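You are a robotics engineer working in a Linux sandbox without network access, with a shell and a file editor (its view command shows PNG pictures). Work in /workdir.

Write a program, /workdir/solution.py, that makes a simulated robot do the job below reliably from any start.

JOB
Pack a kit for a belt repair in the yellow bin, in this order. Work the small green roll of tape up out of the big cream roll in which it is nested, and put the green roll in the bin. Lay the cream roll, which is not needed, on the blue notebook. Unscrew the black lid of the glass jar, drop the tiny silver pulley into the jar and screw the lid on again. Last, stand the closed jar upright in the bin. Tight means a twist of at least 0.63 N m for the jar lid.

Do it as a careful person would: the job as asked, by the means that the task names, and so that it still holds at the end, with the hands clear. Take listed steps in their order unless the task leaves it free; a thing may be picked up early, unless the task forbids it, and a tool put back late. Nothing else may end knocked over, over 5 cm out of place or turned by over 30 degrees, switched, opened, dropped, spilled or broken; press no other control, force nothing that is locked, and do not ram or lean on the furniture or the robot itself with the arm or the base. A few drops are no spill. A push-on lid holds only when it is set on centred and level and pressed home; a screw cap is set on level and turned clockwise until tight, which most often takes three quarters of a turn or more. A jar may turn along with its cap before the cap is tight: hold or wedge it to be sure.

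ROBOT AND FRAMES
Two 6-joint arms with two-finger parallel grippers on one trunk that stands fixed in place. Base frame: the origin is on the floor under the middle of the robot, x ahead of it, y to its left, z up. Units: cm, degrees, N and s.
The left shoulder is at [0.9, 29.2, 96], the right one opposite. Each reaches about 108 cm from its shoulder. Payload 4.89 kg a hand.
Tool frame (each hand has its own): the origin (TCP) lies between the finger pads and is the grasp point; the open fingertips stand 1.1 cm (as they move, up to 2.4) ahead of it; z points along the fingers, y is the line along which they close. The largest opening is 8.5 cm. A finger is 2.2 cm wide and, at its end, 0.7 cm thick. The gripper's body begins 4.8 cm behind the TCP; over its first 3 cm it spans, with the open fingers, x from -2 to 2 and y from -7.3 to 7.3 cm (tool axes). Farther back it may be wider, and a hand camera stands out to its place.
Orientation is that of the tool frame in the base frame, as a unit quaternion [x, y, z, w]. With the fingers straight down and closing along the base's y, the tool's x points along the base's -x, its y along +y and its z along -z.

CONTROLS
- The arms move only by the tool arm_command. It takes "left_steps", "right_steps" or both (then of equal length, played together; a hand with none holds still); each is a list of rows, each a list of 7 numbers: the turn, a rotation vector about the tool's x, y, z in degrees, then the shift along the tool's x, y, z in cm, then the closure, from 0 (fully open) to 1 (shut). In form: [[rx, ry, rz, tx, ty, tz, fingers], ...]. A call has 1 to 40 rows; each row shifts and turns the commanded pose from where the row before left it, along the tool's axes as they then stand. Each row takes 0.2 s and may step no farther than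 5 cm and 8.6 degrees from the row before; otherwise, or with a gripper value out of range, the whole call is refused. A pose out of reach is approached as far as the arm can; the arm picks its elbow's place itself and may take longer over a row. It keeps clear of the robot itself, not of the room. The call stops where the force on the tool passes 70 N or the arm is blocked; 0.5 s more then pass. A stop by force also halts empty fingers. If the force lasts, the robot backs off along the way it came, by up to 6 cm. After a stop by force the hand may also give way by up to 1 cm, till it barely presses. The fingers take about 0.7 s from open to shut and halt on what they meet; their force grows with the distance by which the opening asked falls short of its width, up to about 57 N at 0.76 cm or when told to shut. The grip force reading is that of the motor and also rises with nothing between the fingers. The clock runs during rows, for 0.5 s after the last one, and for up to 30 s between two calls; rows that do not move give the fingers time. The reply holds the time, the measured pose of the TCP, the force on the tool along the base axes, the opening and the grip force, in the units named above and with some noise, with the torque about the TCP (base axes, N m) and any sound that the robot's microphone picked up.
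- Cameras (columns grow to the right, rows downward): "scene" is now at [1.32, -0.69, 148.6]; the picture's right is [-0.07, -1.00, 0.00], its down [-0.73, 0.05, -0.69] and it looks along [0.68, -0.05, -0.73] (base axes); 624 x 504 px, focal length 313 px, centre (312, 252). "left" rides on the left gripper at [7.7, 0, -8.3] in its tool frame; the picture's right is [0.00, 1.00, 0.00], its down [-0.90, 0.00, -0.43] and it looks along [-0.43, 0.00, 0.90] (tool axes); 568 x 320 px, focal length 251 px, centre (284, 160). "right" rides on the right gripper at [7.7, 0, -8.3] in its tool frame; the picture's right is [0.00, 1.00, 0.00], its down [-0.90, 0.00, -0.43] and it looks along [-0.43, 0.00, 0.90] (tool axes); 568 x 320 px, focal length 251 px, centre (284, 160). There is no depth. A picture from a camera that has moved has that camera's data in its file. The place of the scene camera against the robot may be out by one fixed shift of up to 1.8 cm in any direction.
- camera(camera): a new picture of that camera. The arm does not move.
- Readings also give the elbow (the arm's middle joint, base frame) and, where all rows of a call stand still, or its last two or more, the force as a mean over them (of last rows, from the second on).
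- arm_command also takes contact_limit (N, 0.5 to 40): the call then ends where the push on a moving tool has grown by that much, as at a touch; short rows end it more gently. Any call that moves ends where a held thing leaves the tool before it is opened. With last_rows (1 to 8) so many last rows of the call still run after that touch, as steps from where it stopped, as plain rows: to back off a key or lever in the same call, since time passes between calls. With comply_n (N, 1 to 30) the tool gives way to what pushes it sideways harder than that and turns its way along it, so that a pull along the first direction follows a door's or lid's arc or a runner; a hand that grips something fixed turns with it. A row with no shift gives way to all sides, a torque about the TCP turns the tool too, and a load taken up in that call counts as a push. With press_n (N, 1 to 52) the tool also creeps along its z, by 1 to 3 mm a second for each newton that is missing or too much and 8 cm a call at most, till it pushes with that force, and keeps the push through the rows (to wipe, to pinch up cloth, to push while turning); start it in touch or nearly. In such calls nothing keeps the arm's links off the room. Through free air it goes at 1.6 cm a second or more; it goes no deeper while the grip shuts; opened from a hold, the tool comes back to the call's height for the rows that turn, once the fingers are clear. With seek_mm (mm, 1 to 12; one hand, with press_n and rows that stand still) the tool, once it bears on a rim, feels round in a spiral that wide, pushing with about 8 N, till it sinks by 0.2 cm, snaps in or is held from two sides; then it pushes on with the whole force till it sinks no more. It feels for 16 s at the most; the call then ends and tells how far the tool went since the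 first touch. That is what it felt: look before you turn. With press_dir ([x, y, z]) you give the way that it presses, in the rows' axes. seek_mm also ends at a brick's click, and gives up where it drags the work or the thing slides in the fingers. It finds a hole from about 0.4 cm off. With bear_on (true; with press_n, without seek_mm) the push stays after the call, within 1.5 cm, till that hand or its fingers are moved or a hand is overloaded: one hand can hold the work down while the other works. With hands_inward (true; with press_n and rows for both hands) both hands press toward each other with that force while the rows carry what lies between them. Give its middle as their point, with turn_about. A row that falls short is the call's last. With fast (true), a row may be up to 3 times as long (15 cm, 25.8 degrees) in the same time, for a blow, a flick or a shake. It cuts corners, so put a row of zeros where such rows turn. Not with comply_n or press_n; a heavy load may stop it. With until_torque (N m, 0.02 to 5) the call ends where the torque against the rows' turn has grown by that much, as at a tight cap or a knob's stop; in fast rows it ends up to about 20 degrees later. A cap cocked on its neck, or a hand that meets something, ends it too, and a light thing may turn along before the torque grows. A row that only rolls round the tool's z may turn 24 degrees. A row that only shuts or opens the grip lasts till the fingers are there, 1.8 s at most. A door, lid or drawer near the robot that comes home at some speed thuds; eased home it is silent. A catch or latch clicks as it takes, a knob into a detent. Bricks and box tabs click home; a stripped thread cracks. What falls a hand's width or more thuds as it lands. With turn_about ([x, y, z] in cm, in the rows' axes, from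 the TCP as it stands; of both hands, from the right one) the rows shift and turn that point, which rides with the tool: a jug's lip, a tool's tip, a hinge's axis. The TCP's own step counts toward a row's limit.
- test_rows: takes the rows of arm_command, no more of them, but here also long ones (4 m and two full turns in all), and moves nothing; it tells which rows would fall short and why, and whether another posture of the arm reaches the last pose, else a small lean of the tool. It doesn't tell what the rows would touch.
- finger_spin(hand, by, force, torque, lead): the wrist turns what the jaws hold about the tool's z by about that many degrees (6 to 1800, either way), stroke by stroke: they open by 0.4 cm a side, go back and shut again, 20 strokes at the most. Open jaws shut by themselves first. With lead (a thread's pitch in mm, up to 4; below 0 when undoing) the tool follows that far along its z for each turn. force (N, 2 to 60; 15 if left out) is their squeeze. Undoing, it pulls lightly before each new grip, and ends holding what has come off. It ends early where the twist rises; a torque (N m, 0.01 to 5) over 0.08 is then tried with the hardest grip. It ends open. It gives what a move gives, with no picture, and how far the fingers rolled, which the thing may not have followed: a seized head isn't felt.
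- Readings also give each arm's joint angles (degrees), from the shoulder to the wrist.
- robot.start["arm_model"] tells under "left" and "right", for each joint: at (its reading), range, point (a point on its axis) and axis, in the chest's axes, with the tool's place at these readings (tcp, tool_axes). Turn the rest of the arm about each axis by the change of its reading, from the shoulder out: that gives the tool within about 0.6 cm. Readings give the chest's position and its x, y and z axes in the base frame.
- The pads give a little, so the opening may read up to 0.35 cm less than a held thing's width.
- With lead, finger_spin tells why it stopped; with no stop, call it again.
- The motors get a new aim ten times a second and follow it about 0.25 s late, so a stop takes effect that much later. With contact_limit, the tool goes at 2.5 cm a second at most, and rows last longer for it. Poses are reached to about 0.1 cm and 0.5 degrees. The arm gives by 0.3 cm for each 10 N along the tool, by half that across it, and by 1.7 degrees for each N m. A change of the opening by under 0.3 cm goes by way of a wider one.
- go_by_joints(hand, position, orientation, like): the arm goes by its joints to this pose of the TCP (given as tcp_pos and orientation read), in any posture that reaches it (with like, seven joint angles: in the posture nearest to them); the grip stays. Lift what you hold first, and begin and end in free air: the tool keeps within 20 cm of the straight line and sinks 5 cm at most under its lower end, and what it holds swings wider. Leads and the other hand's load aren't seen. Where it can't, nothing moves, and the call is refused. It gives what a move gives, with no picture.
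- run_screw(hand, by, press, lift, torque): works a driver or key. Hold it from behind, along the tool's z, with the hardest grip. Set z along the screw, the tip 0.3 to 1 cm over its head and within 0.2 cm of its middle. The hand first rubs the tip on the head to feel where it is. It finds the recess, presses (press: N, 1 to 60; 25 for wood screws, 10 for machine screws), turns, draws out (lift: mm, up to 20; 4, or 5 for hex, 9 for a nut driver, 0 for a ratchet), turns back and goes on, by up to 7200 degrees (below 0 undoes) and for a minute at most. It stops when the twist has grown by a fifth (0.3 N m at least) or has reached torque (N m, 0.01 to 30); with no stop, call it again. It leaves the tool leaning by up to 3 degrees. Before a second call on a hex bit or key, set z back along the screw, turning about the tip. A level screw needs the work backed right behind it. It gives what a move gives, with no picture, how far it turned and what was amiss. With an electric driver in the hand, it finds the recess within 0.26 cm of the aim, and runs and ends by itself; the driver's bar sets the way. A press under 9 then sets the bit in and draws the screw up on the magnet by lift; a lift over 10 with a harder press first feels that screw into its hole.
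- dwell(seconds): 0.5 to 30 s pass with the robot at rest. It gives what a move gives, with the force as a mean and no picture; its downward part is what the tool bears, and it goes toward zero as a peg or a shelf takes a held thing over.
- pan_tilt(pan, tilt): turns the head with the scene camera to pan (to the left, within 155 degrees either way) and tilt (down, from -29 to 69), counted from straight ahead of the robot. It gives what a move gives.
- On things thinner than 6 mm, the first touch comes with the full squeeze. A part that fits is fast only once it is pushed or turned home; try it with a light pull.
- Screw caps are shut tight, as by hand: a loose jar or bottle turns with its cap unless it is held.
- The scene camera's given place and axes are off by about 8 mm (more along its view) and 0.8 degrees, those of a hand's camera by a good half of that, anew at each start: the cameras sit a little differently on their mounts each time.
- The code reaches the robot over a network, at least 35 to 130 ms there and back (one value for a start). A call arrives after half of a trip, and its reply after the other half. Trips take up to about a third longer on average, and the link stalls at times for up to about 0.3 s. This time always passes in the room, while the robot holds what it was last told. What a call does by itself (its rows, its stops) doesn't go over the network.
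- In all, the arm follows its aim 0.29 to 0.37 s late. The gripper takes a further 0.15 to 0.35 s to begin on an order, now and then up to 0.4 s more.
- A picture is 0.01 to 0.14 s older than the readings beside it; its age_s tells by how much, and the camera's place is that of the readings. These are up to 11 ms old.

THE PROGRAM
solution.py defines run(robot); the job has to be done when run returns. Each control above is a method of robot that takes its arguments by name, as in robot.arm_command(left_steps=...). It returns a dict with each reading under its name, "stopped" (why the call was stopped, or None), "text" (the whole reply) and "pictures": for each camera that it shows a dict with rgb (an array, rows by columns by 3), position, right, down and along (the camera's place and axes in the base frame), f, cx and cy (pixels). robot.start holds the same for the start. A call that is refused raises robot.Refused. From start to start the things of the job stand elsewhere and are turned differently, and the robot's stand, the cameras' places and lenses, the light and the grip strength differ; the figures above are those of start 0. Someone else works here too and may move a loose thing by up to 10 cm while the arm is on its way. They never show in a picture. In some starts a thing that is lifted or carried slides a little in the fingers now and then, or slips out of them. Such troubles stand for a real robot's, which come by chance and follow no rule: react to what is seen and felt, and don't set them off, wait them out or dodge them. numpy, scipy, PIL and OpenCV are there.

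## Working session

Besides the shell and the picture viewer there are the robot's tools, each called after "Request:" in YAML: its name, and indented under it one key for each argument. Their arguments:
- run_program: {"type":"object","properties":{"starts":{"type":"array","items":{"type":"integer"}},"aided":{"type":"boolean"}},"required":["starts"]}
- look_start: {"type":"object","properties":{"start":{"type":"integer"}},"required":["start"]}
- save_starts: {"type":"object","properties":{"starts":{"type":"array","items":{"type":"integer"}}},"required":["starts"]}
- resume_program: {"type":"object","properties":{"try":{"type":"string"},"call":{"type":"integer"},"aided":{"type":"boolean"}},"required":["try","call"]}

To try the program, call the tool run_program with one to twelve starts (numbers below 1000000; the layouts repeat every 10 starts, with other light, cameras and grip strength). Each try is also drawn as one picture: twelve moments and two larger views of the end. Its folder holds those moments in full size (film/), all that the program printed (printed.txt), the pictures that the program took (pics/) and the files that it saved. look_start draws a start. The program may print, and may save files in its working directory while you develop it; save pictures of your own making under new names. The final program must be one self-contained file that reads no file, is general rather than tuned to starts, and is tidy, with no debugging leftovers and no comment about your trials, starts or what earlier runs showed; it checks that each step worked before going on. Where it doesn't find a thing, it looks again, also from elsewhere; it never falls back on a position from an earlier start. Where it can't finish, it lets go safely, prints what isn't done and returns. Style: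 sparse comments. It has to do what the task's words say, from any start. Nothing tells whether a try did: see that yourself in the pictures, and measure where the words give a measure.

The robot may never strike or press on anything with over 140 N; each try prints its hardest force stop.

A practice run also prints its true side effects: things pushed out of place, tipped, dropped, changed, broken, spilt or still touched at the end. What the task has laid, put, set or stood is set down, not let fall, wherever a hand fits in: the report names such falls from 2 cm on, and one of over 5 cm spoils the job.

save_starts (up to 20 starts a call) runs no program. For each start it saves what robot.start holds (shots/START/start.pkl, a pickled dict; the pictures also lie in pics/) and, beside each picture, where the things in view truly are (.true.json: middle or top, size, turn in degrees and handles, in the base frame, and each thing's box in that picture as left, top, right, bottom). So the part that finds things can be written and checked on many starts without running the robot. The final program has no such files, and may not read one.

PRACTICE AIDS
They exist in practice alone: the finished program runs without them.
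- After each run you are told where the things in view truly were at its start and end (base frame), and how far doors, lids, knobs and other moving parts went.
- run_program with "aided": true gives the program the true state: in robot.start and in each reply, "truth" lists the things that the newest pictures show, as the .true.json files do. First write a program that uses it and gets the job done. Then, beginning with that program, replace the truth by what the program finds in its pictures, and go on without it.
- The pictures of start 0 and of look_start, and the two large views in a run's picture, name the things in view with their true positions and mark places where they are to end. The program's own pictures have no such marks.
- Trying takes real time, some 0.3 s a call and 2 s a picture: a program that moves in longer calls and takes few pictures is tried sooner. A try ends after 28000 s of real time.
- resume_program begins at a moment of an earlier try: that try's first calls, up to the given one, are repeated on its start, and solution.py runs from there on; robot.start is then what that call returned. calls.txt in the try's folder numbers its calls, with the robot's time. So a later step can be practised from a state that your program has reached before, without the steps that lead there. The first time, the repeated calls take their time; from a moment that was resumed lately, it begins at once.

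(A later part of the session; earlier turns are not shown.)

```bash
mkdir -p /workdir/dev && cd /workdir/dev && cat > base0.py <<'EOF'
import numpy as np, pickle, time, os
from scipy.spatial.transform import Rotation as Rot

def down(yaw):
    return Rot.from_euler('z', yaw, degrees=True).as_matrix() @ np.diag([-1., 1., -1.])

class Rig:
    def __init__(s, robot):
        s.r = robot; s.last = robot.start; s.grip = {'left': 0., 'right': 0.}; s.n=0
        for h in s.grip:
            s.grip[h] = 0. if s.last[h+'_opening']>8.3 else 1.
    def pose(s, h):
        return np.array(s.last[h+'_tcp_pos'], float), Rot.from_quat(s.last[h+'_orientation']).as_matrix()
    def rows(s, h, p1, R1=None, grip=None, step=4., turn=8., n=1):
        p0, R0 = s.pose(h)
        R1 = R0 if R1 is None else R1
        g = s.grip[h] if grip is None else grip
        rv = Rot.from_matrix(R0.T @ R1).as_rotvec(degrees=True)
        d = np.array(p1, float) - p0
        n = int(max(n, np.ceil(np.linalg.norm(d)/step), np.ceil(np.linalg.norm(rv)/turn)))
        out = []
        for i in range(n):
            R = R0 @ Rot.from_rotvec(rv*i/n, degrees=True).as_matrix()
            out.append([*map(float, rv/n), *map(float, R.T @ d/n), g])
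        return out
    def cmd(s, h, rows, **k):
        s.last = s.r.arm_command(**{h+'_steps': rows}, **k)
        s.grip[h] = rows[-1][6]
        if s.last['stopped']: print('STOPPED', s.last['stopped'])
        return s.last
    def move(s, h, p1, R1=None, grip=None, step=4., turn=8., n=1, **k):
        rows = s.rows(h, p1, R1, grip, step, turn, n)
        while rows:
            s.cmd(h, rows[:40], **k); rows = rows[40:]
        p, R = s.pose(h)
        print(h, 'to', np.round(p1,2), 'err', np.round(p-p1,2), 'rot', None if R1 is None else np.round(Rot.from_matrix(R1.T@R).as_rotvec(degrees=True),2), 'F', s.last[h+'_ft_force'], 'open', s.last[h+'_opening'], 't', s.last['clock'], 'q', s.last[h+'_joint angles'])
        return s.last
    def look(s, c):
        r = s.r.camera(camera=c)
        s.n+=1
        pickle.dump(r, open(f'look_{s.n:03d}_{c}.pkl','wb'))
        return r
    def truth(s):
        return {t['name']: t for t in s.r.start['truth']}
EOF
cat > e1.py <<'EOF'
def run(robot):
    print([a for a in dir(robot) if not a.startswith('_')], os.getcwd(), os.path.exists('/workdir/dev'))
    g = Rig(robot)
    print(robot.start['truth'])
    t=time.time()
    r = g.move('left', [45, 25, 130], down(0))
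    print(time.time()-t, r.keys()); print(r['text'])
    t=time.time()
    r = g.look('left'); print(time.time()-t, r.keys()); print(r['text'])
    g.move('right', [50, -20, 125], down(0))
    g.look('right')
    for yaw in (0, 90, 170, -90):
        if yaw==-90: g.move('left', [52, 1.3, 112], down(40))
        g.move('left', [52, 1.3, 112], down(yaw))
        g.look('left')
    g.move('left', [52, 1.3, 103], down(0))
    g.look('left')
    for c in (0.3,0.6,1.0):
        g.move('left', [52, 1.3, 103], down(0), grip=c, n=3)
        g.look('left')
    g.move('left', [46.2, 15.3, 115], down(0), grip=0)
    g.look('left')
    g.move('left', [46.2, 15.3, 108], down(0), grip=0)
    g.look('left')
    g.move('left', [46.2, 15.3, 120], down(0), grip=0)
    g.move('left', [69.2, 20.4, 108], down(0), grip=0)
    g.look('left')
    g.move('left', [40, 20, 125], down(0), grip=0)
    g.move('right', [60.8, -23.1, 122], down(-80))
    g.look('right')
    g.move('right', [60.8, -23.1, 122], down(100-60))
    g.look('right')
    print(robot.test_rows(right_steps=g.rows('right',[85,10,110],down(0),step=100,turn=100)))
    print(robot.pan_tilt(pan=0,tilt=45)['text'])
    g.look('scene')
EOF
cat base0.py e1.py > ../solution.py
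```

```text
(no output)
```

Request:
run_program:
  starts: [1]
  aided: true

```text
start 1: the program ran to its end; ended at 46 s after 36 calls; force stops 0; side effects: none; picture: runs/003_start1/film.png
truly, at the start (base frame, cm): insulating tape middle [52.0, 1.3, 96.9], turned 180.0 degrees; parts bin middle [60.8, -23.1, 102.2], turned -170.0 degrees; masking tape middle [52.0, 1.3, 97.2], turned 180.0 degrees; notebook middle [69.9, 4.9, 96.6], turned -28.0 degrees; wash jar middle [46.2, 15.3, 100.9], turned -47.0 degrees; belt pulley middle [69.2, 20.4, 96.8], turned -27.0 degrees; jar lid middle [46.2, 15.3, 105.4], turned -47.0 degrees
truly, at the end (base frame, cm): insulating tape middle [52.0, 1.3, 96.9], turned 180.0 degrees; parts bin middle [60.8, -23.1, 102.2], turned -170.0 degrees; masking tape middle [52.0, 1.3, 97.2], turned 180.0 degrees; notebook middle [69.9, 4.9, 96.6], turned -28.0 degrees; wash jar middle [46.2, 15.3, 100.9], turned -47.0 degrees; belt pulley middle [69.2, 20.4, 96.8], turned -27.0 degrees; motor bin top [60.8, -23.1, 96.4], turned -170.0 degrees; jar lid middle [46.2, 15.3, 105.4], turned -47.0 degrees; top tool chest drawer middle [51.7, -10.0, 87.2], slid to 0.0 (shut 0.0, open 37.5)
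truly, parts that move: top tool chest drawer slides from 0 (shut) to 375 (open) mm: 0 at the start, 0 to 0 on the way, 0 at the end; second tool chest drawer slides from 0 (shut) to 375 (open) mm: 0 at the start, 0 to 0 on the way, 0 at the end; third tool chest drawer slides from 0 (shut) to 375 (open) mm: 0 at the start, 0 to 0 on the way, 0 at the end
-0.07  0.   -0.02] rot [ 0.01 -0.36  0.23] F [-0.5, 0.1, 0.2] open 8.51 t 44.2 q [5.6, 10.8, 0.0, 66.9, 77.9, 89.9, -34.2]
{'stopped': None, 'text': 'right hand would fall short: row 1 (row 1: joint 3 at its end (1 is at the shoulder); short by 15.4 cm and 14.0 degrees; no clear posture reaches the last pose from here)', 'right hand would fall short': 'row 1 (row 1: joint 3 at its end (1 is at the shoulder); short by 15.4 cm and 14.0 degrees; no clear posture reaches the last pose from here)', 'truth': [{'name': 'insulating tape', 'centre': [52.0, 1.3, 96.9], 'size': [6.2, 6.2, 1.9], 'yaw': 180.0, 'tilt': 0, 'foot_top_z': [96.0, 97.9]}, {'name': 'parts bin', 'centre': [60.8, -23.1, 102.2], 'size': [15.0, 23.5, 12.5], 'yaw': -170.0, 'tilt': 0, 'foot_top_z': [96.0, 108.5], 'handles': [[58.8, -11.9, 102.5]]}, {'name': 'masking tape', 'centre': [52.0, 1.3, 97.2], 'size': [11.2, 11.2, 2.5], 'yaw': 180.0, 'tilt': 0, 'foot_top_z': [96.0, 98.5]}, {'name': 'notebook', 'centre': [69.9, 4.9, 96.6], 'size': [10.0, 14.5, 1.2], 'yaw': -28.0, 'tilt': 0, 'foot_top_z': [96.0, 97.2]}, {'name': 'wash jar', 'centre': [46.2, 15.3, 100.9], 'size': [8.0, 8.0, 9.8], 'yaw': -47.0, 'tilt': 0, 'foot_top_z': [96.0, 105.8]}, {'name': 'belt pulley', 'centre': [69.2, 20.4, 96.8], 'size': [1.6, 1.6, 1.6], 'yaw': -27.0, 'tilt': 0, 'foot_top_z': [96.0, 97.6]}, {'name': 'motor bin', 'top': [60.8, -23.1, 96.4], 'size': [13.6, 22.1], 'yaw': -170.0}, {'name':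 'jar lid', 'centre': [46.2, 15.3, 105.4], 'size': [6.8, 6.8, 1.5], 'yaw': -47.0, 'tilt': 0, 'foot_top_z': [104.6, 106.1]}, {'name': 'top tool chest drawer', 'centre': [51.7, -10.0, 87.2], 'handles': [[35.4, -10.0, 91.2]], 'moves': 'slides', 'axis': [-1.0, 0.0, 0.0], 'now': 0.0, 'shut_open': [0.0, 37.5]}], 'pictures': {}}
clock: 45.6
left_tcp_pos: [39.84, 19.87, 124.65]
left_orientation: [-0.003, 1.0, 0.003, 0.0]
left_ft_force: [0.1, -1.6, 0.4]
left_wrist_torque: [-0.02, 0.0, 0.01]
left_opening: 8.53
left_finger_force: 0.1
left_joint angles: [14.0, -12.6, 0.0, 85.7, 73.0, 90.4, 14.4]
left_elbow: [-3.23, 43.42, 137.49]
right_tcp_pos: [60.73, -23.1, 121.97]
right_orientation: [-0.34, 0.941, 0.001, 0.002]
right_ft_force: [1.0, -0.7, -0.4]
right_wrist_torque: [0.01, 0.02, 0.0]
right_opening: 8.51
right_finger_force: 0.1
right_joint angles: [5.6, 10.8, 0.0, 66.9, 77.9, 89.9, -34.1]
right_elbow: [13.59, -40.48, 137.87]
chest position: [0.02, 0.01, 96.01]
chest axes: [[1.0, 0.0, 0.0], [0.0, 1.0, 0.0], [0.0, 0.0, 1.0]]
head pan, tilt: [0.0, 45.0]
```

```bash
cd /workdir/runs/003_start1; ls . pics film; cut -c1-260 printed.txt | head -75; cat calls.txt | head
```

```text
.:
calls.txt
film
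film.png
look_001_left.pkl
look_002_right.pkl
look_003_left.pkl
look_004_left.pkl
look_005_left.pkl
look_006_left.pkl
look_007_left.pkl
look_008_left.pkl
look_009_left.pkl
look_010_left.pkl
look_011_left.pkl
look_012_left.pkl
look_013_left.pkl
look_014_right.pkl
look_015_right.pkl
look_016_scene.pkl
pics
printed.txt
solution.py

film:
00_0s.png
01_6s.png
02_12s.png
03_12s.png
04_20s.png
05_26s.png
06_32s.png
07_40s.png
08_46s.png
09_46s.png
10_46s.png
11_46s.png

pics:
000_left.json
000_left.png
000_right.json
000_right.png
000_scene.json
000_scene.png
002_left.json
002_left.png
004_right.json
004_right.png
007_left.json
007_left.png
009_left.json
009_left.png
012_left.json
012_left.png
016_left.json
016_left.png
018_left.json
018_left.png
020_left.json
020_left.png
023_left.json
023_left.png
025_left.json
025_left.png
027_left.json
027_left.png
029_left.json
029_left.png
033_left.json
033_left.png
037_right.json
037_right.png
039_right.json
039_right.png
043_scene.json
043_scene.png
['Refused', 'start'] /workdir/runs/003_start1 True
[{'name': 'insulating tape', 'centre': [52.0, 1.3, 96.9], 'size': [6.2, 6.2, 1.9], 'yaw': 180.0, 'tilt': 0, 'foot_top_z': [96.0, 97.9]}, {'name': 'parts bin', 'centre': [60.8, -23.1, 102.2], 'size': [15.0, 23.5, 12.5], 'yaw': -170.0, 'tilt': 0, 'foot_top_z': [
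left to [ 45  25 130] err [-0.05 -0.23 -0.08] rot [0.23 0.11 0.11] F [-0.7, 0.9, -0.6] open 8.51 t 1.6 q [5.4, -7.2, 0.0, 73.2, 65.9, 89.8, 5.4]
1.9856278896331787 dict_keys(['stopped', 'text', 'clock', 'left_tcp_pos', 'left_orientation', 'left_ft_force', 'left_wrist_torque', 'left_opening', 'left_finger_force', 'left_joint angles', 'left_elbow', 'right_tcp_pos', 'right_orientation', 'right_ft_force', 
clock: 1.6
left_tcp_pos: [44.95, 24.77, 129.92]
left_orientation: [0.001, 1.0, -0.002, -0.001]
left_ft_force: [-0.7, 0.9, -0.6]
left_wrist_torque: [0.02, -0.02, 0.02]
left_opening: 8.51
left_finger_force: 0.1
left_joint angles: [5.4, -7.2, 0.0, 73.2, 65.9, 89.8, 5.4]
left_elbow: [0.78, 41.84, 138.17]
right_tcp_pos: [36.96, -11.77, 130.81]
right_orientation: [0.0, 1.0, 0.0, 0.0]
right_ft_force: [0.1, 0.7, -0.1]
right_wrist_torque: [0.01, 0.02, -0.03]
right_opening: 8.51
right_finger_force: 0.3
right_joint angles: [26.3, -5.8, 0.0, 70.5, 64.7, 90.0, 26.3]
right_elbow: [1.76, -43.15, 138.57]
left joints allow a turn about the tool's z of: [180.0, -170.0]
chest position: [0.02, 0.01, 96.01]
chest axes: [[1.0, 0.0, 0.0], [0.0, 1.0, 0.0], [0.0, 0.0, 1.0]]
head pan, tilt: [-10.8, 47.3]
1.2508478164672852 dict_keys(['stopped', 'text', 'taken', 'truth', 'pictures'])
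taken
right to [ 50 -20 125] err [ 0.1  -0.1   0.03] rot [-0.11  0.11  0.  ] F [-0.7, 1.5, 0.0] open 8.51 t 3.5 q [10.6, -0.4, 0.0, 74.4, 73.9, 89.9, 10.6]
left to [ 52.    1.3 112. ] err [ 0.    0.12 -0.09] rot [-0.11  0.11  0.11] F [-0.2, 0.9, -0.1] open 8.51 t 6.0 q [28.8, 14.6, 0.0, 76.8, 91.3, 90.1, 28.8]
left to [ 52.    1.3 112. ] err [0.   0.15 0.28] rot [ 0.    0.   -0.08] F [-0.4, 0.2, 0.1] open 8.51 t 9.4 q [28.8, 14.5, 0.0, 76.5, 90.9, 90.0, 118.9]
left to [ 52.    1.3 112. ] err [0.   0.21 0.03] rot [-1.100e-01  1.000e-02  2.335e+01] F [0.0, -0.1, -1.0] open 8.51 t 11.9 q [28.7, 14.5, 0.0, 76.9, 91.4, 89.9, 175.3]
left to [ 52.    1.3 112. ] err [-0.03 -0.12 -0.02] rot [ 0.11  0.04 -0.13] F [-1.0, 1.1, -0.9] open 8.51 t 15.6 q [29.0, 14.7, 0.0, 76.6, 91.4, 90.0, 69.1]
left to [ 52.    1.3 112. ] err [0.04 0.23 0.05] rot [ 0.24 -0.08  0.16] F [-0.2, 0.0, 0.0] open 8.51 t 19.8 q [28.6, 14.6, 0.0, 76.7, 91.1, 89.8, -61.5]
left to [ 52.    1.3 103. ] err [0.06 0.07 0.04] rot [-0.23 -0.34 -0.23] F [-0.3, 0.3, -0.5] open 8.51 t 23.2 q [29.0, 16.2, 0.0, 87.9, 104.4, 90.3, 29.2]
left to [ 52.    1.3 103. ] err [-0.04 -0.02  0.06] rot [ 0.34 -0.23  0.34] F [0.0, -0.1, -0.9] open 5.91 t 24.7 q [28.9, 16.1, 0.0, 88.1, 104.5, 89.8, 28.6]
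left to [ 52.    1.3 103. ] err [-0.05 -0.05 -0.06] rot [-0.34  0.23 -0.34] F [0.2, 0.1, 0.4] open 3.44 t 26.2 q [29.0, 16.5, 0.0, 87.6, 103.8, 90.1, 29.3]
left to [ 52.    1.3 103. ] err [ 0.13 -0.19  0.05] rot [0.23 0.34 0.34] F [-0.1, 0.7, -0.4] open 0.01 t 27.7 q [28.9, 16.6, 0.0, 87.3, 103.7, 89.7, 28.6]
left to [ 46.2  15.3 115. ] err [-0.06  0.02 -0.01] rot [ 0.   -0.34 -0.23] F [-0.5, 0.3, 0.2] open 8.53 t 29.6 q [17.6, -4.1, 0.0, 93.0, 89.2, 90.1, 17.8]
left to [ 46.2  15.3 108. ] err [-0.11  0.13  0.3 ] rot [-0.23 -0.11 -0.23] F [0.0, -0.7, -0.4] open 8.53 t 30.9 q [17.5, -3.4, 0.0, 102.1, 98.7, 90.2, 17.7]
left to [ 46.2  15.3 120. ] err [-0.24 -0.03 -0.4 ] rot [0.23 0.   0.23] F [-0.4, -0.4, 0.1] open 8.53 t 32.4 q [17.5, -3.7, 0.0, 85.8, 82.2, 89.9, 17.4]
left to [ 69.2  20.4 108. ] err [ 0.33 -0.05  0.49] rot [0.11 0.23 0.23] F [0.1, -0.2, 0.6] open 8.53 t 34.6 q [7.2, 23.1, 0.0, 70.3, 93.3, 89.8, 7.1]
left to [ 40  20 125] err [-0.18 -0.1  -0.37] rot [-0.34 -0.11 -0.46] F [0.1, 0.1, -0.4] open 8.53 t 37.3 q [14.1, -12.7, 0.0, 85.9, 73.2, 90.4, 14.4]
right to [ 60.8 -23.1 122. ] err [0.01 0.11 0.  ] rot [ 0.24  0.1  -0.14] F [-0.3, -0.4, -0.4] open 8.51 t 40.3 q [5.7, 11.2, 0.0, 66.2, 77.2, 89.9, 85.6]
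right to [ 60.8 -23.1 122. ] err [-0.07  0.   -0.02] rot [ 0.01 -0.36  0.23] F [-0.5, 0.1, 0.2] open 8.51 t 44.2 q [5.6, 10.8, 0.0, 66.9, 77.9, 89.9, -34.2]
{'stopped': None, 'text': 'right hand would fall short: row 1 (row 1: joint 3 at its end (1 is at the shoulder); short by 15.4 cm and 14.0 degrees; no clear posture reaches the last pose from here)', 'right hand would fall short': 'row 1 (row 1: joint 3 at its
clock: 45.6
left_tcp_pos: [39.84, 19.87, 124.65]
left_orientation: [-0.003, 1.0, 0.003, 0.0]
left_ft_force: [0.1, -1.6, 0.4]
left_wrist_torque: [-0.02, 0.0, 0.01]
left_opening: 8.53
left_finger_force: 0.1
left_joint angles: [14.0, -12.6, 0.0, 85.7, 73.0, 90.4, 14.4]
left_elbow: [-3.23, 43.42, 137.49]
right_tcp_pos: [60.73, -23.1, 121.97]
right_orientation: [-0.34, 0.941, 0.001, 0.002]
right_ft_force: [1.0, -0.7, -0.4]
right_wrist_torque: [0.01, 0.02, 0.0]
right_opening: 8.51
right_finger_force: 0.1
right_joint angles: [5.6, 10.8, 0.0, 66.9, 77.9, 89.9, -34.1]
right_elbow: [13.59, -40.48, 137.87]
chest position: [0.02, 0.01, 96.01]
chest axes: [[1.0, 0.0, 0.0], [0.0, 1.0, 0.0], [0.0, 0.0, 1.0]]
head pan, tilt: [0.0, 45.0]
1 1.6 s arm_command
2 1.7 s camera
3 3.5 s arm_command
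4 3.6 s camera
5 6.0 s arm_command
6 6.1 s camera
7 9.4 s arm_command
8 9.5 s camera
9 11.9 s arm_command
10 12.0 s camera
```

```bash
cd /workdir; cat > dev/mont.py <<'EOF'
import sys
from PIL import Image, ImageDraw
# usage: mont.py out cols scale files...
out, cols, scale = sys.argv[1], int(sys.argv[2]), float(sys.argv[3])
fs = sys.argv[4:]
ims = [Image.open(f).convert('RGB') for f in fs]
ims = [i.resize((int(i.width*scale), int(i.height*scale)), Image.LANCZOS) for i in ims]
w = max(i.width for i in ims); h = max(i.height for i in ims)
W = Image.new('RGB', (w*cols, h*((len(ims)+cols-1)//cols)))
for n,(i,f) in enumerate(zip(ims,fs)):
    ImageDraw.Draw(i).text((3,3), f.split('/')[-1], fill=(255,255,0))
    W.paste(i, ((n%cols)*w, (n//cols)*h))
W.save(out)
EOF
cd runs/003_start1/pics; python3 /workdir/dev/mont.py /workdir/v/m.png 3 1 007_left.png 009_left.png 016_left.png 018_left.png 023_left.png 025_left.png 027_left.png 029_left.png 033_left.png 037_right.png 039_right.png 004_right.png; python3 -c "
import pickle
r=pickle.load(open('../look_007_left.pkl','rb')); print({k:v for k,v in r['pictures']['left'].items() if k!='rgb'})"; cat 018_left.json
```

```text
{'position': array([ 44.32,   1.24, 111.25]), 'right': array([-0.0033,  1.    ,  0.0043]), 'down': array([0.901 , 0.0011, 0.4338]), 'along': array([ 0.4338,  0.0053, -0.901 ]), 'f': 250.8, 'cx': 284.0, 'cy': 160.0, 'age_s': 0.135}
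{"position": [44.32, 1.24, 111.25], "right": [-0.0033, 1.0, 0.0043], "down": [0.901, 0.0011, 0.4338], "along": [0.4338, 0.0053, -0.901], "f": 250.8, "cx": 284.0, "cy": 160.0, "age_s": 0.135}
```

View /workdir/v/m.png

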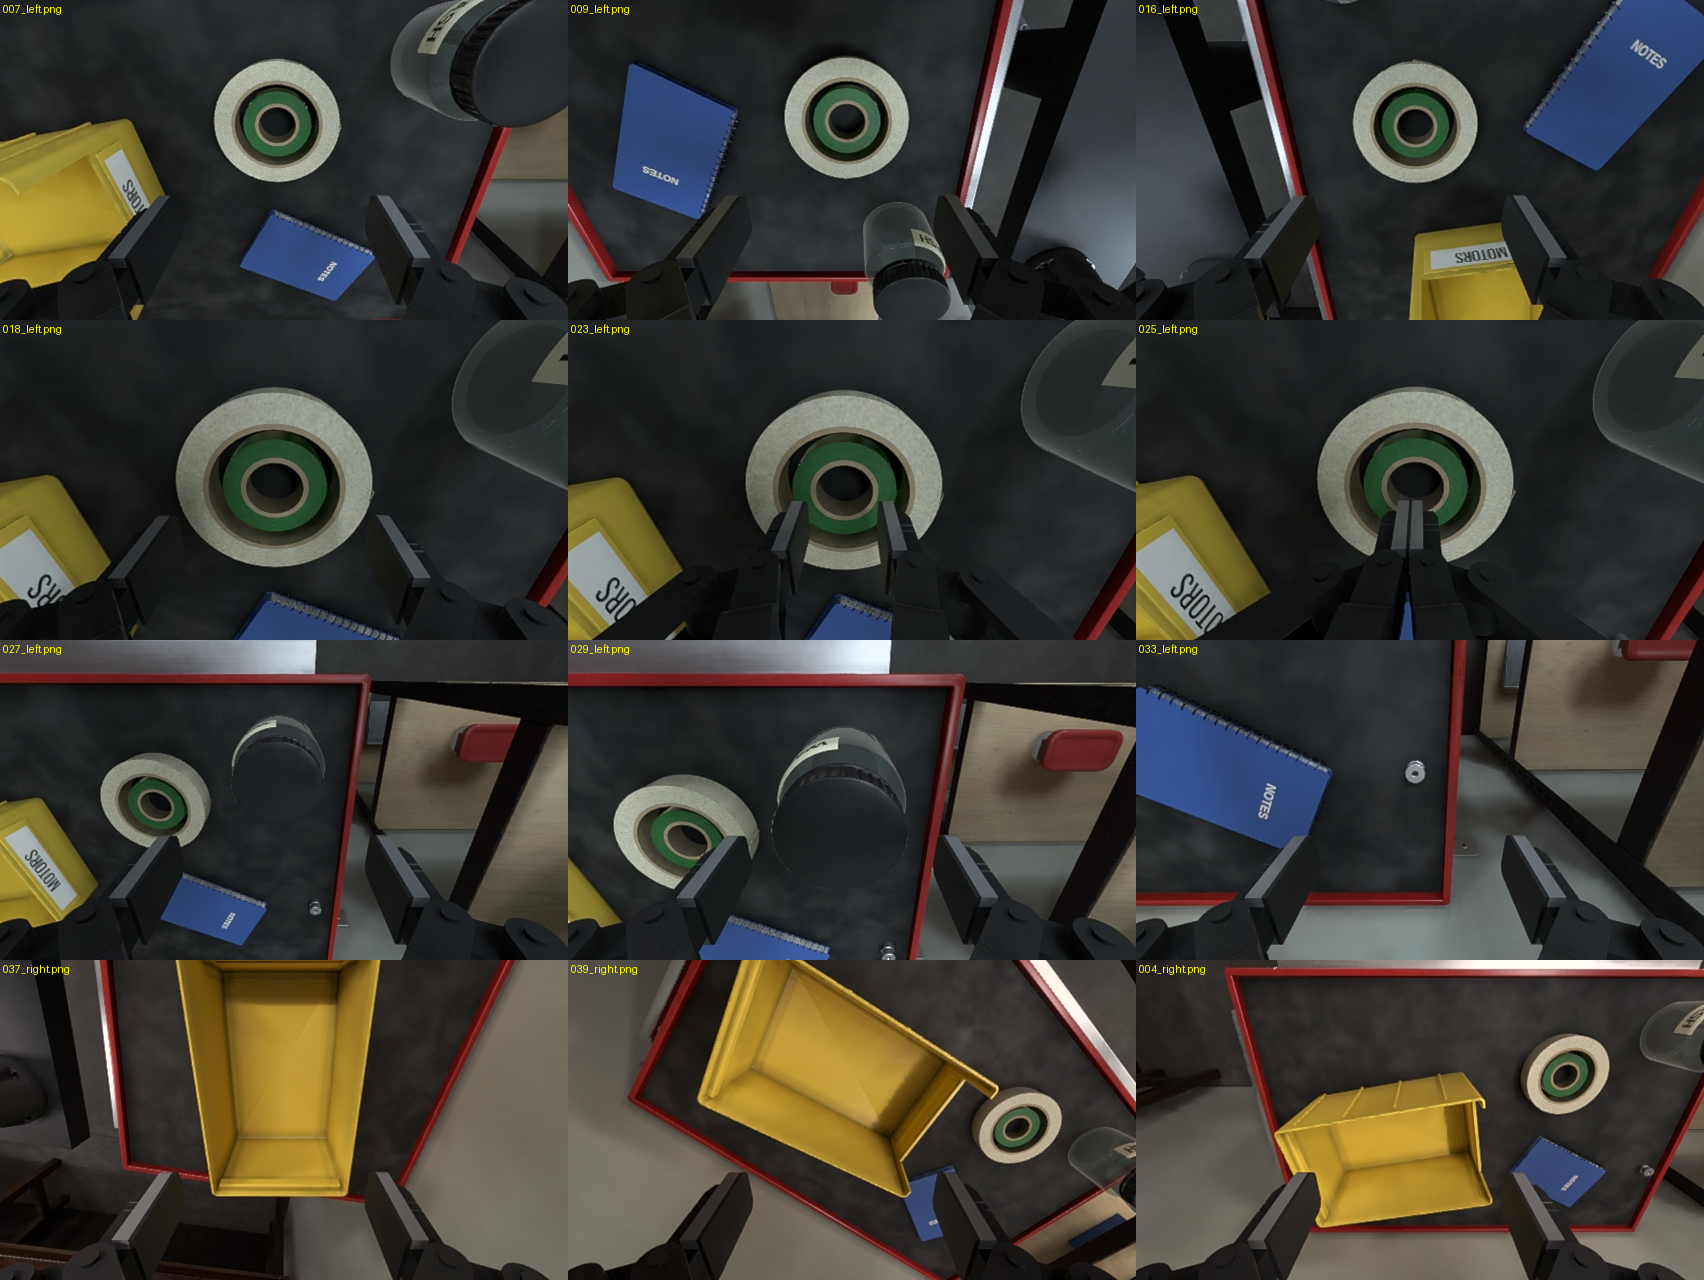

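```bash
cd /workdir/dev && cat > e2.py <<'EOF'
def run(robot):
    g = Rig(robot)
    def pr(tag,h='left'):
        p,R=g.pose(h); print(tag, p, np.round(Rot.from_matrix(down(0).T@R).as_rotvec(degrees=True),2), g.last[h+'_joint angles'], g.last['clock'])
    g.move('left', [52, 10, 115], down(0))
    for i in range(3):
        g.cmd('left', [[0,0,0,0,0,0,0]]*2); pr('zero')
    g.last=robot.dwell(seconds=2); pr('dwell')
    for ax in (3,4,5):
        for sg in (1,1,1,1,-1,-1,-1,-1):
            row=[0]*7; row[ax]=0.1*sg
            g.cmd('left',[row]); pr(f'ax{ax} {sg}')
    for ax in (3,4,5):
        for sg in (1,-1,-1,1):
            row=[0]*7; row[ax]=-3*sg
            g.cmd('left',[row]); pr(f'big ax{ax} {sg}')
            g.cmd('left',[[0]*7]*2); pr(f'    settle')
    for sg in (1,-1,-1,1):
        g.cmd('left',[[0,0,20*sg,0,0,0,0]]*3); pr('roll')
    # side views
    g.move('left', [55, 10, 112], down(0))
    Rs = np.array([[0,0,1.],[1,0,0],[0,1,0]]).T
    print(robot.test_rows(right_steps=g.rows('right',[55,-12,120],Rs,step=100,turn=400))['text'])
    g.move('right',[55,-12,120],Rs)
    g.look('right')
    g.move('left', [55, 10, 112], down(0),grip=1)
    g.look('right')
    g.move('left', [55, 10, 112], down(-90),grip=1)
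    g.look('right')
    g.move('left', [55, 10, 112], down(-90),grip=0.8)
    g.look('right')
    g.move('left', [55, 10, 112], down(-90),grip=0.2)
    g.look('right')
    g.move('left', [55, 10, 112], down(-90),grip=0)
    g.look('right')
    g.look('scene')
EOF
cat base0.py e2.py > ../solution.py
```

```text
(no output)
```

Request:
run_program:
  starts: [1]

```text
start 1: the program ran to its end; ended at 79 s after 72 calls; force stops 0; side effects: none; picture: runs/004_start1/film.png
truly, at the start (base frame, cm): insulating tape middle [52.0, 1.3, 96.9], turned 180.0 degrees; parts bin middle [60.8, -23.1, 102.2], turned -170.0 degrees; masking tape middle [52.0, 1.3, 97.2], turned 180.0 degrees; notebook middle [69.9, 4.9, 96.6], turned -28.0 degrees; wash jar middle [46.2, 15.3, 100.9], turned -47.0 degrees; belt pulley middle [69.2, 20.4, 96.8], turned -27.0 degrees; jar lid middle [46.2, 15.3, 105.4], turned -47.0 degrees
truly, at the end (base frame, cm): insulating tape middle [52.0, 1.3, 96.9], turned 180.0 degrees; parts bin middle [60.8, -23.1, 102.2], turned -170.0 degrees; masking tape middle [52.0, 1.3, 97.2], turned 180.0 degrees; notebook middle [69.9, 4.9, 96.6], turned -28.0 degrees; wash jar middle [46.2, 15.3, 100.9], turned -47.0 degrees; belt pulley middle [69.2, 20.4, 96.8], turned -27.0 degrees; jar lid middle [46.2, 15.3, 105.4], turned -47.0 degrees; top tool chest drawer middle [51.7, -10.0, 87.2], slid to 0.0 (shut 0.0, open 37.5); second tool chest drawer middle [51.7, -10.0, 77.9], slid to 0.0 (shut 0.0, open 37.5)
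truly, parts that move: top tool chest drawer slides from 0 (shut) to 375 (open) mm: 0 at the start, 0 to 0 on the way, 0 at the end; second tool chest drawer slides from 0 (shut) to 375 (open) mm: 0 at the start, 0 to 0 on the way, 0 at the end
 [18.0, 4.6, 0.0, 84.1, 88.8, 89.9, 17.9] 45.8
    settle [ 51.92  12.96 115.  ] [0. 0. 0.] [18.0, 4.7, 0.0, 84.1, 88.7, 90.0, 18.0] 46.9
big ax4 1 [ 51.84  10.13 115.04] [-0.11  0.    0.  ] [21.0, 6.8, 0.0, 81.7, 88.4, 90.1, 20.9] 47.9
    settle [ 51.83  10.14 115.04] [0. 0. 0.] [20.9, 6.7, 0.0, 81.7, 88.5, 90.0, 20.9] 49.1
big ax5 1 [ 51.66  10.08 118.05] [ 0.   -0.11  0.11] [21.0, 6.9, 0.0, 77.2, 84.1, 90.0, 21.0] 50.1
    settle [ 51.65  10.09 118.07] [0. 0. 0.] [21.0, 6.9, 0.0, 77.1, 84.0, 90.0, 21.0] 51.2
big ax5 -1 [ 51.64  10.07 115.03] [0. 0. 0.] [21.0, 6.6, 0.0, 81.9, 88.5, 90.0, 21.0] 52.2
    settle [ 51.68  10.07 115.01] [0. 0. 0.] [21.0, 6.6, 0.0, 81.9, 88.6, 90.0, 21.0] 53.4
big ax5 -1 [ 51.69   9.96 112.12] [0.   0.   0.11] [21.1, 6.8, 0.0, 85.9, 92.7, 90.0, 21.1] 54.4
    settle [ 51.69   9.95 112.06] [0. 0. 0.] [21.1, 6.8, 0.0, 86.1, 92.9, 90.0, 21.1] 55.5
big ax5 1 [ 51.91  10.04 115.25] [0. 0. 0.] [21.0, 6.9, 0.0, 81.3, 88.2, 90.0, 20.9] 56.5
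    settle [ 51.91  10.04 115.25] [0. 0. 0.] [21.0, 6.9, 0.0, 81.2, 88.2, 90.0, 20.9] 57.7
roll [ 51.96  10.04 115.04] [ 0.12  0.12 60.  ] [20.9, 7.0, 0.0, 81.4, 88.4, 89.9, -39.0] 59.1
roll [ 51.96  10.03 114.92] [0.   0.   0.11] [21.0, 7.0, 0.0, 81.6, 88.6, 90.0, 20.9] 60.4
roll [ 51.96  10.05 115.01] [  0.    0.  -59.9] [21.0, 7.0, 0.0, 81.5, 88.4, 90.0, 80.8] 61.8
roll [ 51.87   9.97 115.02] [0.11 0.   0.11] [21.1, 6.9, 0.0, 81.6, 88.5, 90.0, 20.9] 63.2
left to [ 55  10 112] err [ 0.06  0.04 -0.02] rot [0.   0.11 0.  ] F [0.2, 0.0, 0.9] open 8.51 t 64.4 q [19.8, 10.6, 0.0, 81.7, 92.3, 90.0, 19.8]
every row is in reach
right to [ 55 -12 120] err [ 0.1  -0.04 -0.08] rot [-0.29 -0.06 -0.17] F [-0.2, -1.2, 0.8] open 8.51 t 68.2 q [-9.1, 12.1, 0.0, 89.0, 11.4, 8.8, 0.1]
left to [ 55  10 112] err [-0.09 -0.02 -0.03] rot [0. 0. 0.] F [-0.1, 0.2, 0.1] open 0.01 t 70.6 q [19.9, 10.5, 0.0, 81.9, 92.4, 90.0, 20.0]
left to [ 55  10 112] err [ 0.12 -0.04 -0.1 ] rot [ 0.16  0.   -0.32] F [0.4, -0.1, 0.0] open 0.01 t 73.9 q [19.9, 10.8, 0.0, 81.5, 92.2, 89.9, -69.9]
left to [ 55  10 112] err [-0.01  0.12  0.08] rot [0.16 0.   0.16] F [-0.8, -0.3, -0.4] open 1.68 t 75.6 q [19.8, 10.5, 0.0, 81.6, 92.0, 89.9, -70.4]
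left to [ 55  10 112] err [ 0.04 -0.12  0.01] rot [-0.32 -0.16  0.16] F [-0.3, 1.0, 0.8] open 6.85 t 77.4 q [20.0, 10.5, 0.0, 81.8, 92.7, 90.0, -70.2]
left to [ 55  10 112] err [0.   0.07 0.09] rot [-0.    0.32 -0.16] F [-1.2, 0.4, -0.2] open 8.52 t 79.2 q [20.0, 10.6, 0.0, 81.5, 92.0, 90.3, -69.8]
```

```bash
cd /workdir/runs/004_start1; cut -c1-130 printed.txt | head -46; ls pics/*right.png; cd pics;  python3 /workdir/dev/mont.py /workdir/v/m.png 3 1 $(ls *right.png | tail -6)
```

```text
left to [ 52  10 115] err [-0.23 -0.28  0.16] rot [0.   0.11 0.11] F [0.4, -0.6, -0.4] open 8.51 t 2.2 q [21.3, 7.1, 0.0, 81.1, 88
zero [ 51.75   9.73 115.18] [0. 0. 0.] [21.4, 7.0, 0.0, 81.2, 88.2, 90.0, 21.3] 3.4
zero [ 51.75   9.72 115.18] [0. 0. 0.] [21.4, 7.0, 0.0, 81.2, 88.2, 90.0, 21.3] 4.5
zero [ 51.75   9.72 115.18] [0. 0. 0.] [21.4, 7.0, 0.0, 81.2, 88.2, 90.0, 21.3] 5.7
dwell [ 51.75   9.72 115.18] [0. 0. 0.] [21.4, 7.0, 0.0, 81.2, 88.2, 90.0, 21.3] 8.3
ax3 1 [ 51.75   9.82 115.09] [0. 0. 0.] [21.2, 6.9, 0.0, 81.5, 88.4, 90.0, 21.2] 9.3
ax3 1 [ 51.67   9.93 115.09] [0. 0. 0.] [21.2, 6.7, 0.0, 81.7, 88.4, 90.0, 21.1] 10.3
ax3 1 [ 51.58   9.96 115.09] [0.   0.   0.11] [21.2, 6.6, 0.0, 81.8, 88.4, 90.0, 21.1] 11.3
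ax3 1 [ 51.47   9.98 114.99] [0. 0. 0.] [21.2, 6.5, 0.0, 82.1, 88.6, 90.0, 21.2] 12.2
ax3 -1 [ 51.57   9.98 115.11] [0. 0. 0.] [21.2, 6.6, 0.0, 81.8, 88.4, 90.0, 21.1] 13.2
ax3 -1 [ 51.66   9.96 114.98] [0. 0. 0.] [21.2, 6.7, 0.0, 81.8, 88.6, 90.0, 21.1] 14.2
ax3 -1 [ 51.79  10.02 115.  ] [0. 0. 0.] [21.0, 6.8, 0.0, 81.8, 88.5, 90.0, 21.0] 15.2
ax3 -1 [ 51.96   9.99 114.93] [0. 0. 0.] [21.0, 7.0, 0.0, 81.6, 88.6, 90.0, 21.0] 16.1
ax4 1 [ 51.95  10.1  114.94] [0. 0. 0.] [20.9, 6.9, 0.0, 81.7, 88.6, 90.0, 20.9] 17.1
ax4 1 [ 51.95  10.1  114.94] [0. 0. 0.] [20.9, 6.9, 0.0, 81.7, 88.6, 90.0, 20.9] 18.1
ax4 1 [ 51.98  10.2  114.93] [0. 0. 0.] [20.8, 6.9, 0.0, 81.8, 88.6, 90.0, 20.8] 19.1
ax4 1 [ 51.98  10.29 114.95] [0. 0. 0.] [20.7, 6.8, 0.0, 81.8, 88.6, 90.0, 20.7] 20.1
ax4 -1 [ 51.98  10.29 114.95] [0. 0. 0.] [20.7, 6.8, 0.0, 81.8, 88.6, 90.0, 20.7] 21.0
ax4 -1 [ 51.97  10.19 114.94] [0.   0.   0.11] [20.8, 6.9, 0.0, 81.7, 88.6, 90.0, 20.8] 22.0
ax4 -1 [ 51.95  10.1  114.94] [0.   0.   0.11] [20.9, 6.9, 0.0, 81.7, 88.6, 90.0, 20.9] 23.0
ax4 -1 [ 51.93  10.   115.03] [0.   0.   0.11] [21.0, 7.0, 0.0, 81.5, 88.5, 90.0, 21.0] 23.9
ax5 1 [ 51.94   9.99 114.94] [0. 0. 0.] [21.0, 7.0, 0.0, 81.6, 88.6, 90.0, 21.0] 24.9
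ax5 1 [ 51.94   9.98 114.84] [0. 0. 0.] [21.0, 7.0, 0.0, 81.8, 88.8, 90.0, 21.0] 25.9
ax5 1 [ 51.83  10.   114.74] [0. 0. 0.] [21.0, 6.8, 0.0, 82.1, 88.9, 90.0, 21.0] 26.9
ax5 1 [ 51.82   9.9  114.62] [0.   0.   0.11] [21.2, 6.9, 0.0, 82.2, 89.1, 90.0, 21.1] 27.9
ax5 -1 [ 51.92   9.87 114.64] [0. 0. 0.] [21.1, 7.0, 0.0, 82.0, 89.0, 90.0, 21.1] 28.8
ax5 -1 [ 51.92   9.98 114.8 ] [0. 0. 0.] [21.0, 7.0, 0.0, 81.8, 88.8, 90.0, 21.0] 29.8
ax5 -1 [ 51.85   9.97 114.86] [0.   0.   0.11] [21.1, 6.9, 0.0, 81.8, 88.7, 90.0, 21.0] 30.8
ax5 -1 [ 51.97   9.95 114.99] [0. 0. 0.] [21.0, 7.1, 0.0, 81.5, 88.5, 90.0, 21.0] 31.8
big ax3 1 [ 55.    10.11 115.12] [0.   0.11 0.11] [19.8, 10.5, 0.0, 77.3, 87.7, 89.9, 19.7] 32.7
    settle [ 54.99  10.13 115.12] [0. 0. 0.] [19.8, 10.4, 0.0, 77.3, 87.8, 90.0, 19.7] 33.9
big ax3 -1 [ 51.95  10.05 115.09] [ 0.   -0.11  0.  ] [21.0, 6.9, 0.0, 81.5, 88.5, 90.0, 20.9] 34.9
    settle [ 51.95  10.04 115.08] [0. 0. 0.] [21.0, 7.0, 0.0, 81.4, 88.4, 90.0, 20.9] 36.0
big ax3 -1 [ 48.84   9.98 114.8 ] [ 0.   -0.11  0.  ] [22.3, 3.5, 0.0, 85.7, 89.2, 90.0, 22.2] 37.0
    settle [ 48.85   9.97 114.83] [0.   0.   0.11] [22.3, 3.5, 0.0, 85.6, 89.1, 90.0, 22.2] 38.2
big ax3 1 [ 51.93   9.77 114.83] [0.   0.11 0.  ] [21.2, 7.2, 0.0, 81.5, 88.6, 90.0, 21.2] 39.2
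    settle [ 51.95   9.79 114.83] [0.   0.   0.11] [21.2, 7.2, 0.0, 81.6, 88.7, 90.0, 21.2] 40.3
big ax4 1 [ 51.81   6.82 114.97] [-0.11  0.    0.  ] [24.1, 9.5, 0.0, 78.6, 88.1, 90.1, 24.1] 41.3
    settle [ 51.82   6.84 114.97] [0. 0. 0.] [24.1, 9.5, 0.0, 78.7, 88.2, 90.0, 24.0] 42.5
big ax4 -1 [ 51.77   9.75 114.96] [0.11 0.   0.11] [21.3, 7.0, 0.0, 81.7, 88.7, 89.9, 21.2] 43.5
    settle [ 51.77   9.72 114.95] [0.   0.   0.11] [21.3, 7.0, 0.0, 81.6, 88.6, 90.0, 21.3] 44.6
big ax4 -1 [ 51.92  12.98 115.  ] [0.11 0.   0.  ] [18.0, 4.6, 0.0, 84.1, 88.8, 89.9, 17.9] 45.8
    settle [ 51.92  12.96 115.  ] [0. 0. 0.] [18.0, 4.7, 0.0, 84.1, 88.7, 90.0, 18.0] 46.9
big ax4 1 [ 51.84  10.13 115.04] [-0.11  0.    0.  ] [21.0, 6.8, 0.0, 81.7, 88.4, 90.1, 20.9] 47.9
    settle [ 51.83  10.14 115.04] [0. 0. 0.] [20.9, 6.7, 0.0, 81.7, 88.5, 90.0, 20.9] 49.1
big ax5 1 [ 51.66  10.08 118.05] [ 0.   -0.11  0.11] [21.0, 6.9, 0.0, 77.2, 84.1, 90.0, 21.0] 50.1
pics/000_right.png
pics/073_right.png
pics/075_right.png
pics/078_right.png
pics/080_right.png
pics/082_right.png
pics/085_right.png
```

View /workdir/v/m.png

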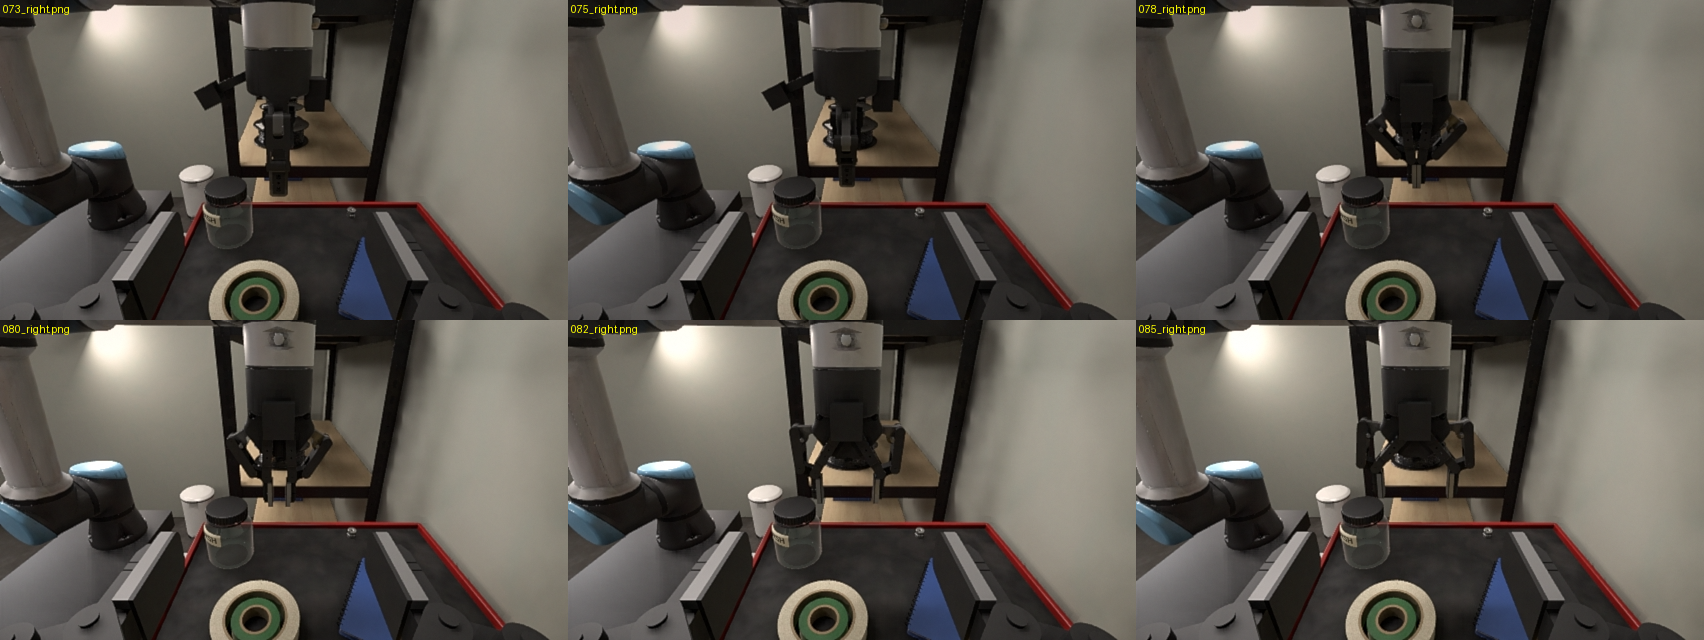

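```bash
cd /workdir; cat > dev/util.py <<'EOF'
import numpy as np, json, pickle, cv2
from PIL import Image
def load(path):
    c=json.load(open(path.replace('.png','.json')))
    p={k:(np.array(v) if isinstance(v,list) else v) for k,v in c.items()}
    p['rgb']=np.array(Image.open(path).convert('RGB'))
    return p
def ray(p,u,v):
    d=p['along']+p['right']*(u-p['cx'])/p['f']+p['down']*(v-p['cy'])/p['f']
    return d/np.linalg.norm(d)
def onz(p,u,v,z):
    d=ray(p,u,v); return p['position']+d*(z-p['position'][2])/d[2]
def ony(p,u,v,y):
    d=ray(p,u,v); return p['position']+d*(y-p['position'][1])/d[1]
def proj(p,X):
    d=np.asarray(X,float)-p['position']; z=d@p['along']
    return np.stack([p['cx']+p['f']*(d@p['right'])/z,p['cy']+p['f']*(d@p['down'])/z],-1)
def ortho(p,axis,val,a,b,s):
    A,B=np.meshgrid(np.arange(a[0],a[1],1/s),np.arange(b[1],b[0],-1/s))
    X=[A,B]; X.insert(axis,np.full_like(A,val)); X=np.stack(X,-1)
    uv=proj(p,X).astype(np.float32)
    im=cv2.remap(p['rgb'],uv[...,0]-.5,uv[...,1]-.5,cv2.INTER_CUBIC)
    return im
def grid(im,a,b,s,step):
    im=im.copy()
    for x in np.arange(np.ceil(a[0]/step)*step,a[1],step):
        u=int(round((x-a[0])*s)); im[:,u]=im[:,u]*.6+np.array([0,100,100]); cv2.putText(im,f'{x:g}',(u+2,12),0,.4,(255,255,0))
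    for y in np.arange(np.ceil(b[0]/step)*step,b[1],step):
        v=min(int(round((b[1]-y)*s)),len(im)-1); im[v]=im[v]*.6+np.array([0,100,100]); cv2.putText(im,f'{y:g}',(2,v-2),0,.4,(255,255,0))
    return im
def gam(im,g=.6): return (255*(im/255.)**g).astype(np.uint8)
EOF
cd dev; python3 -c "
from util import *
P='../runs/004_start1/pics/'
ims=[]
for f,y,a,b in (('075',10,(43,63),(107,130)),('080',10,(45,65),(107,130)),('082',10,(45,65),(107,130))):
    p=load(P+f+'_right.png'); ims.append(grid(gam(ortho(p,1,y,a,b,25)),a,b,25,2))
p=load(P+'075_right.png'); a=(40,52);b=(94,108); j=grid(gam(ortho(p,1,15.3,a,b,41)),a,b,41,2)
j=np.pad(j,((0,ims[0].shape[0]-j.shape[0]),(0,0),(0,0)))
Image.fromarray(np.hstack(ims+[j])).save('../v/m.png')
"
```

```text
(no output)
```

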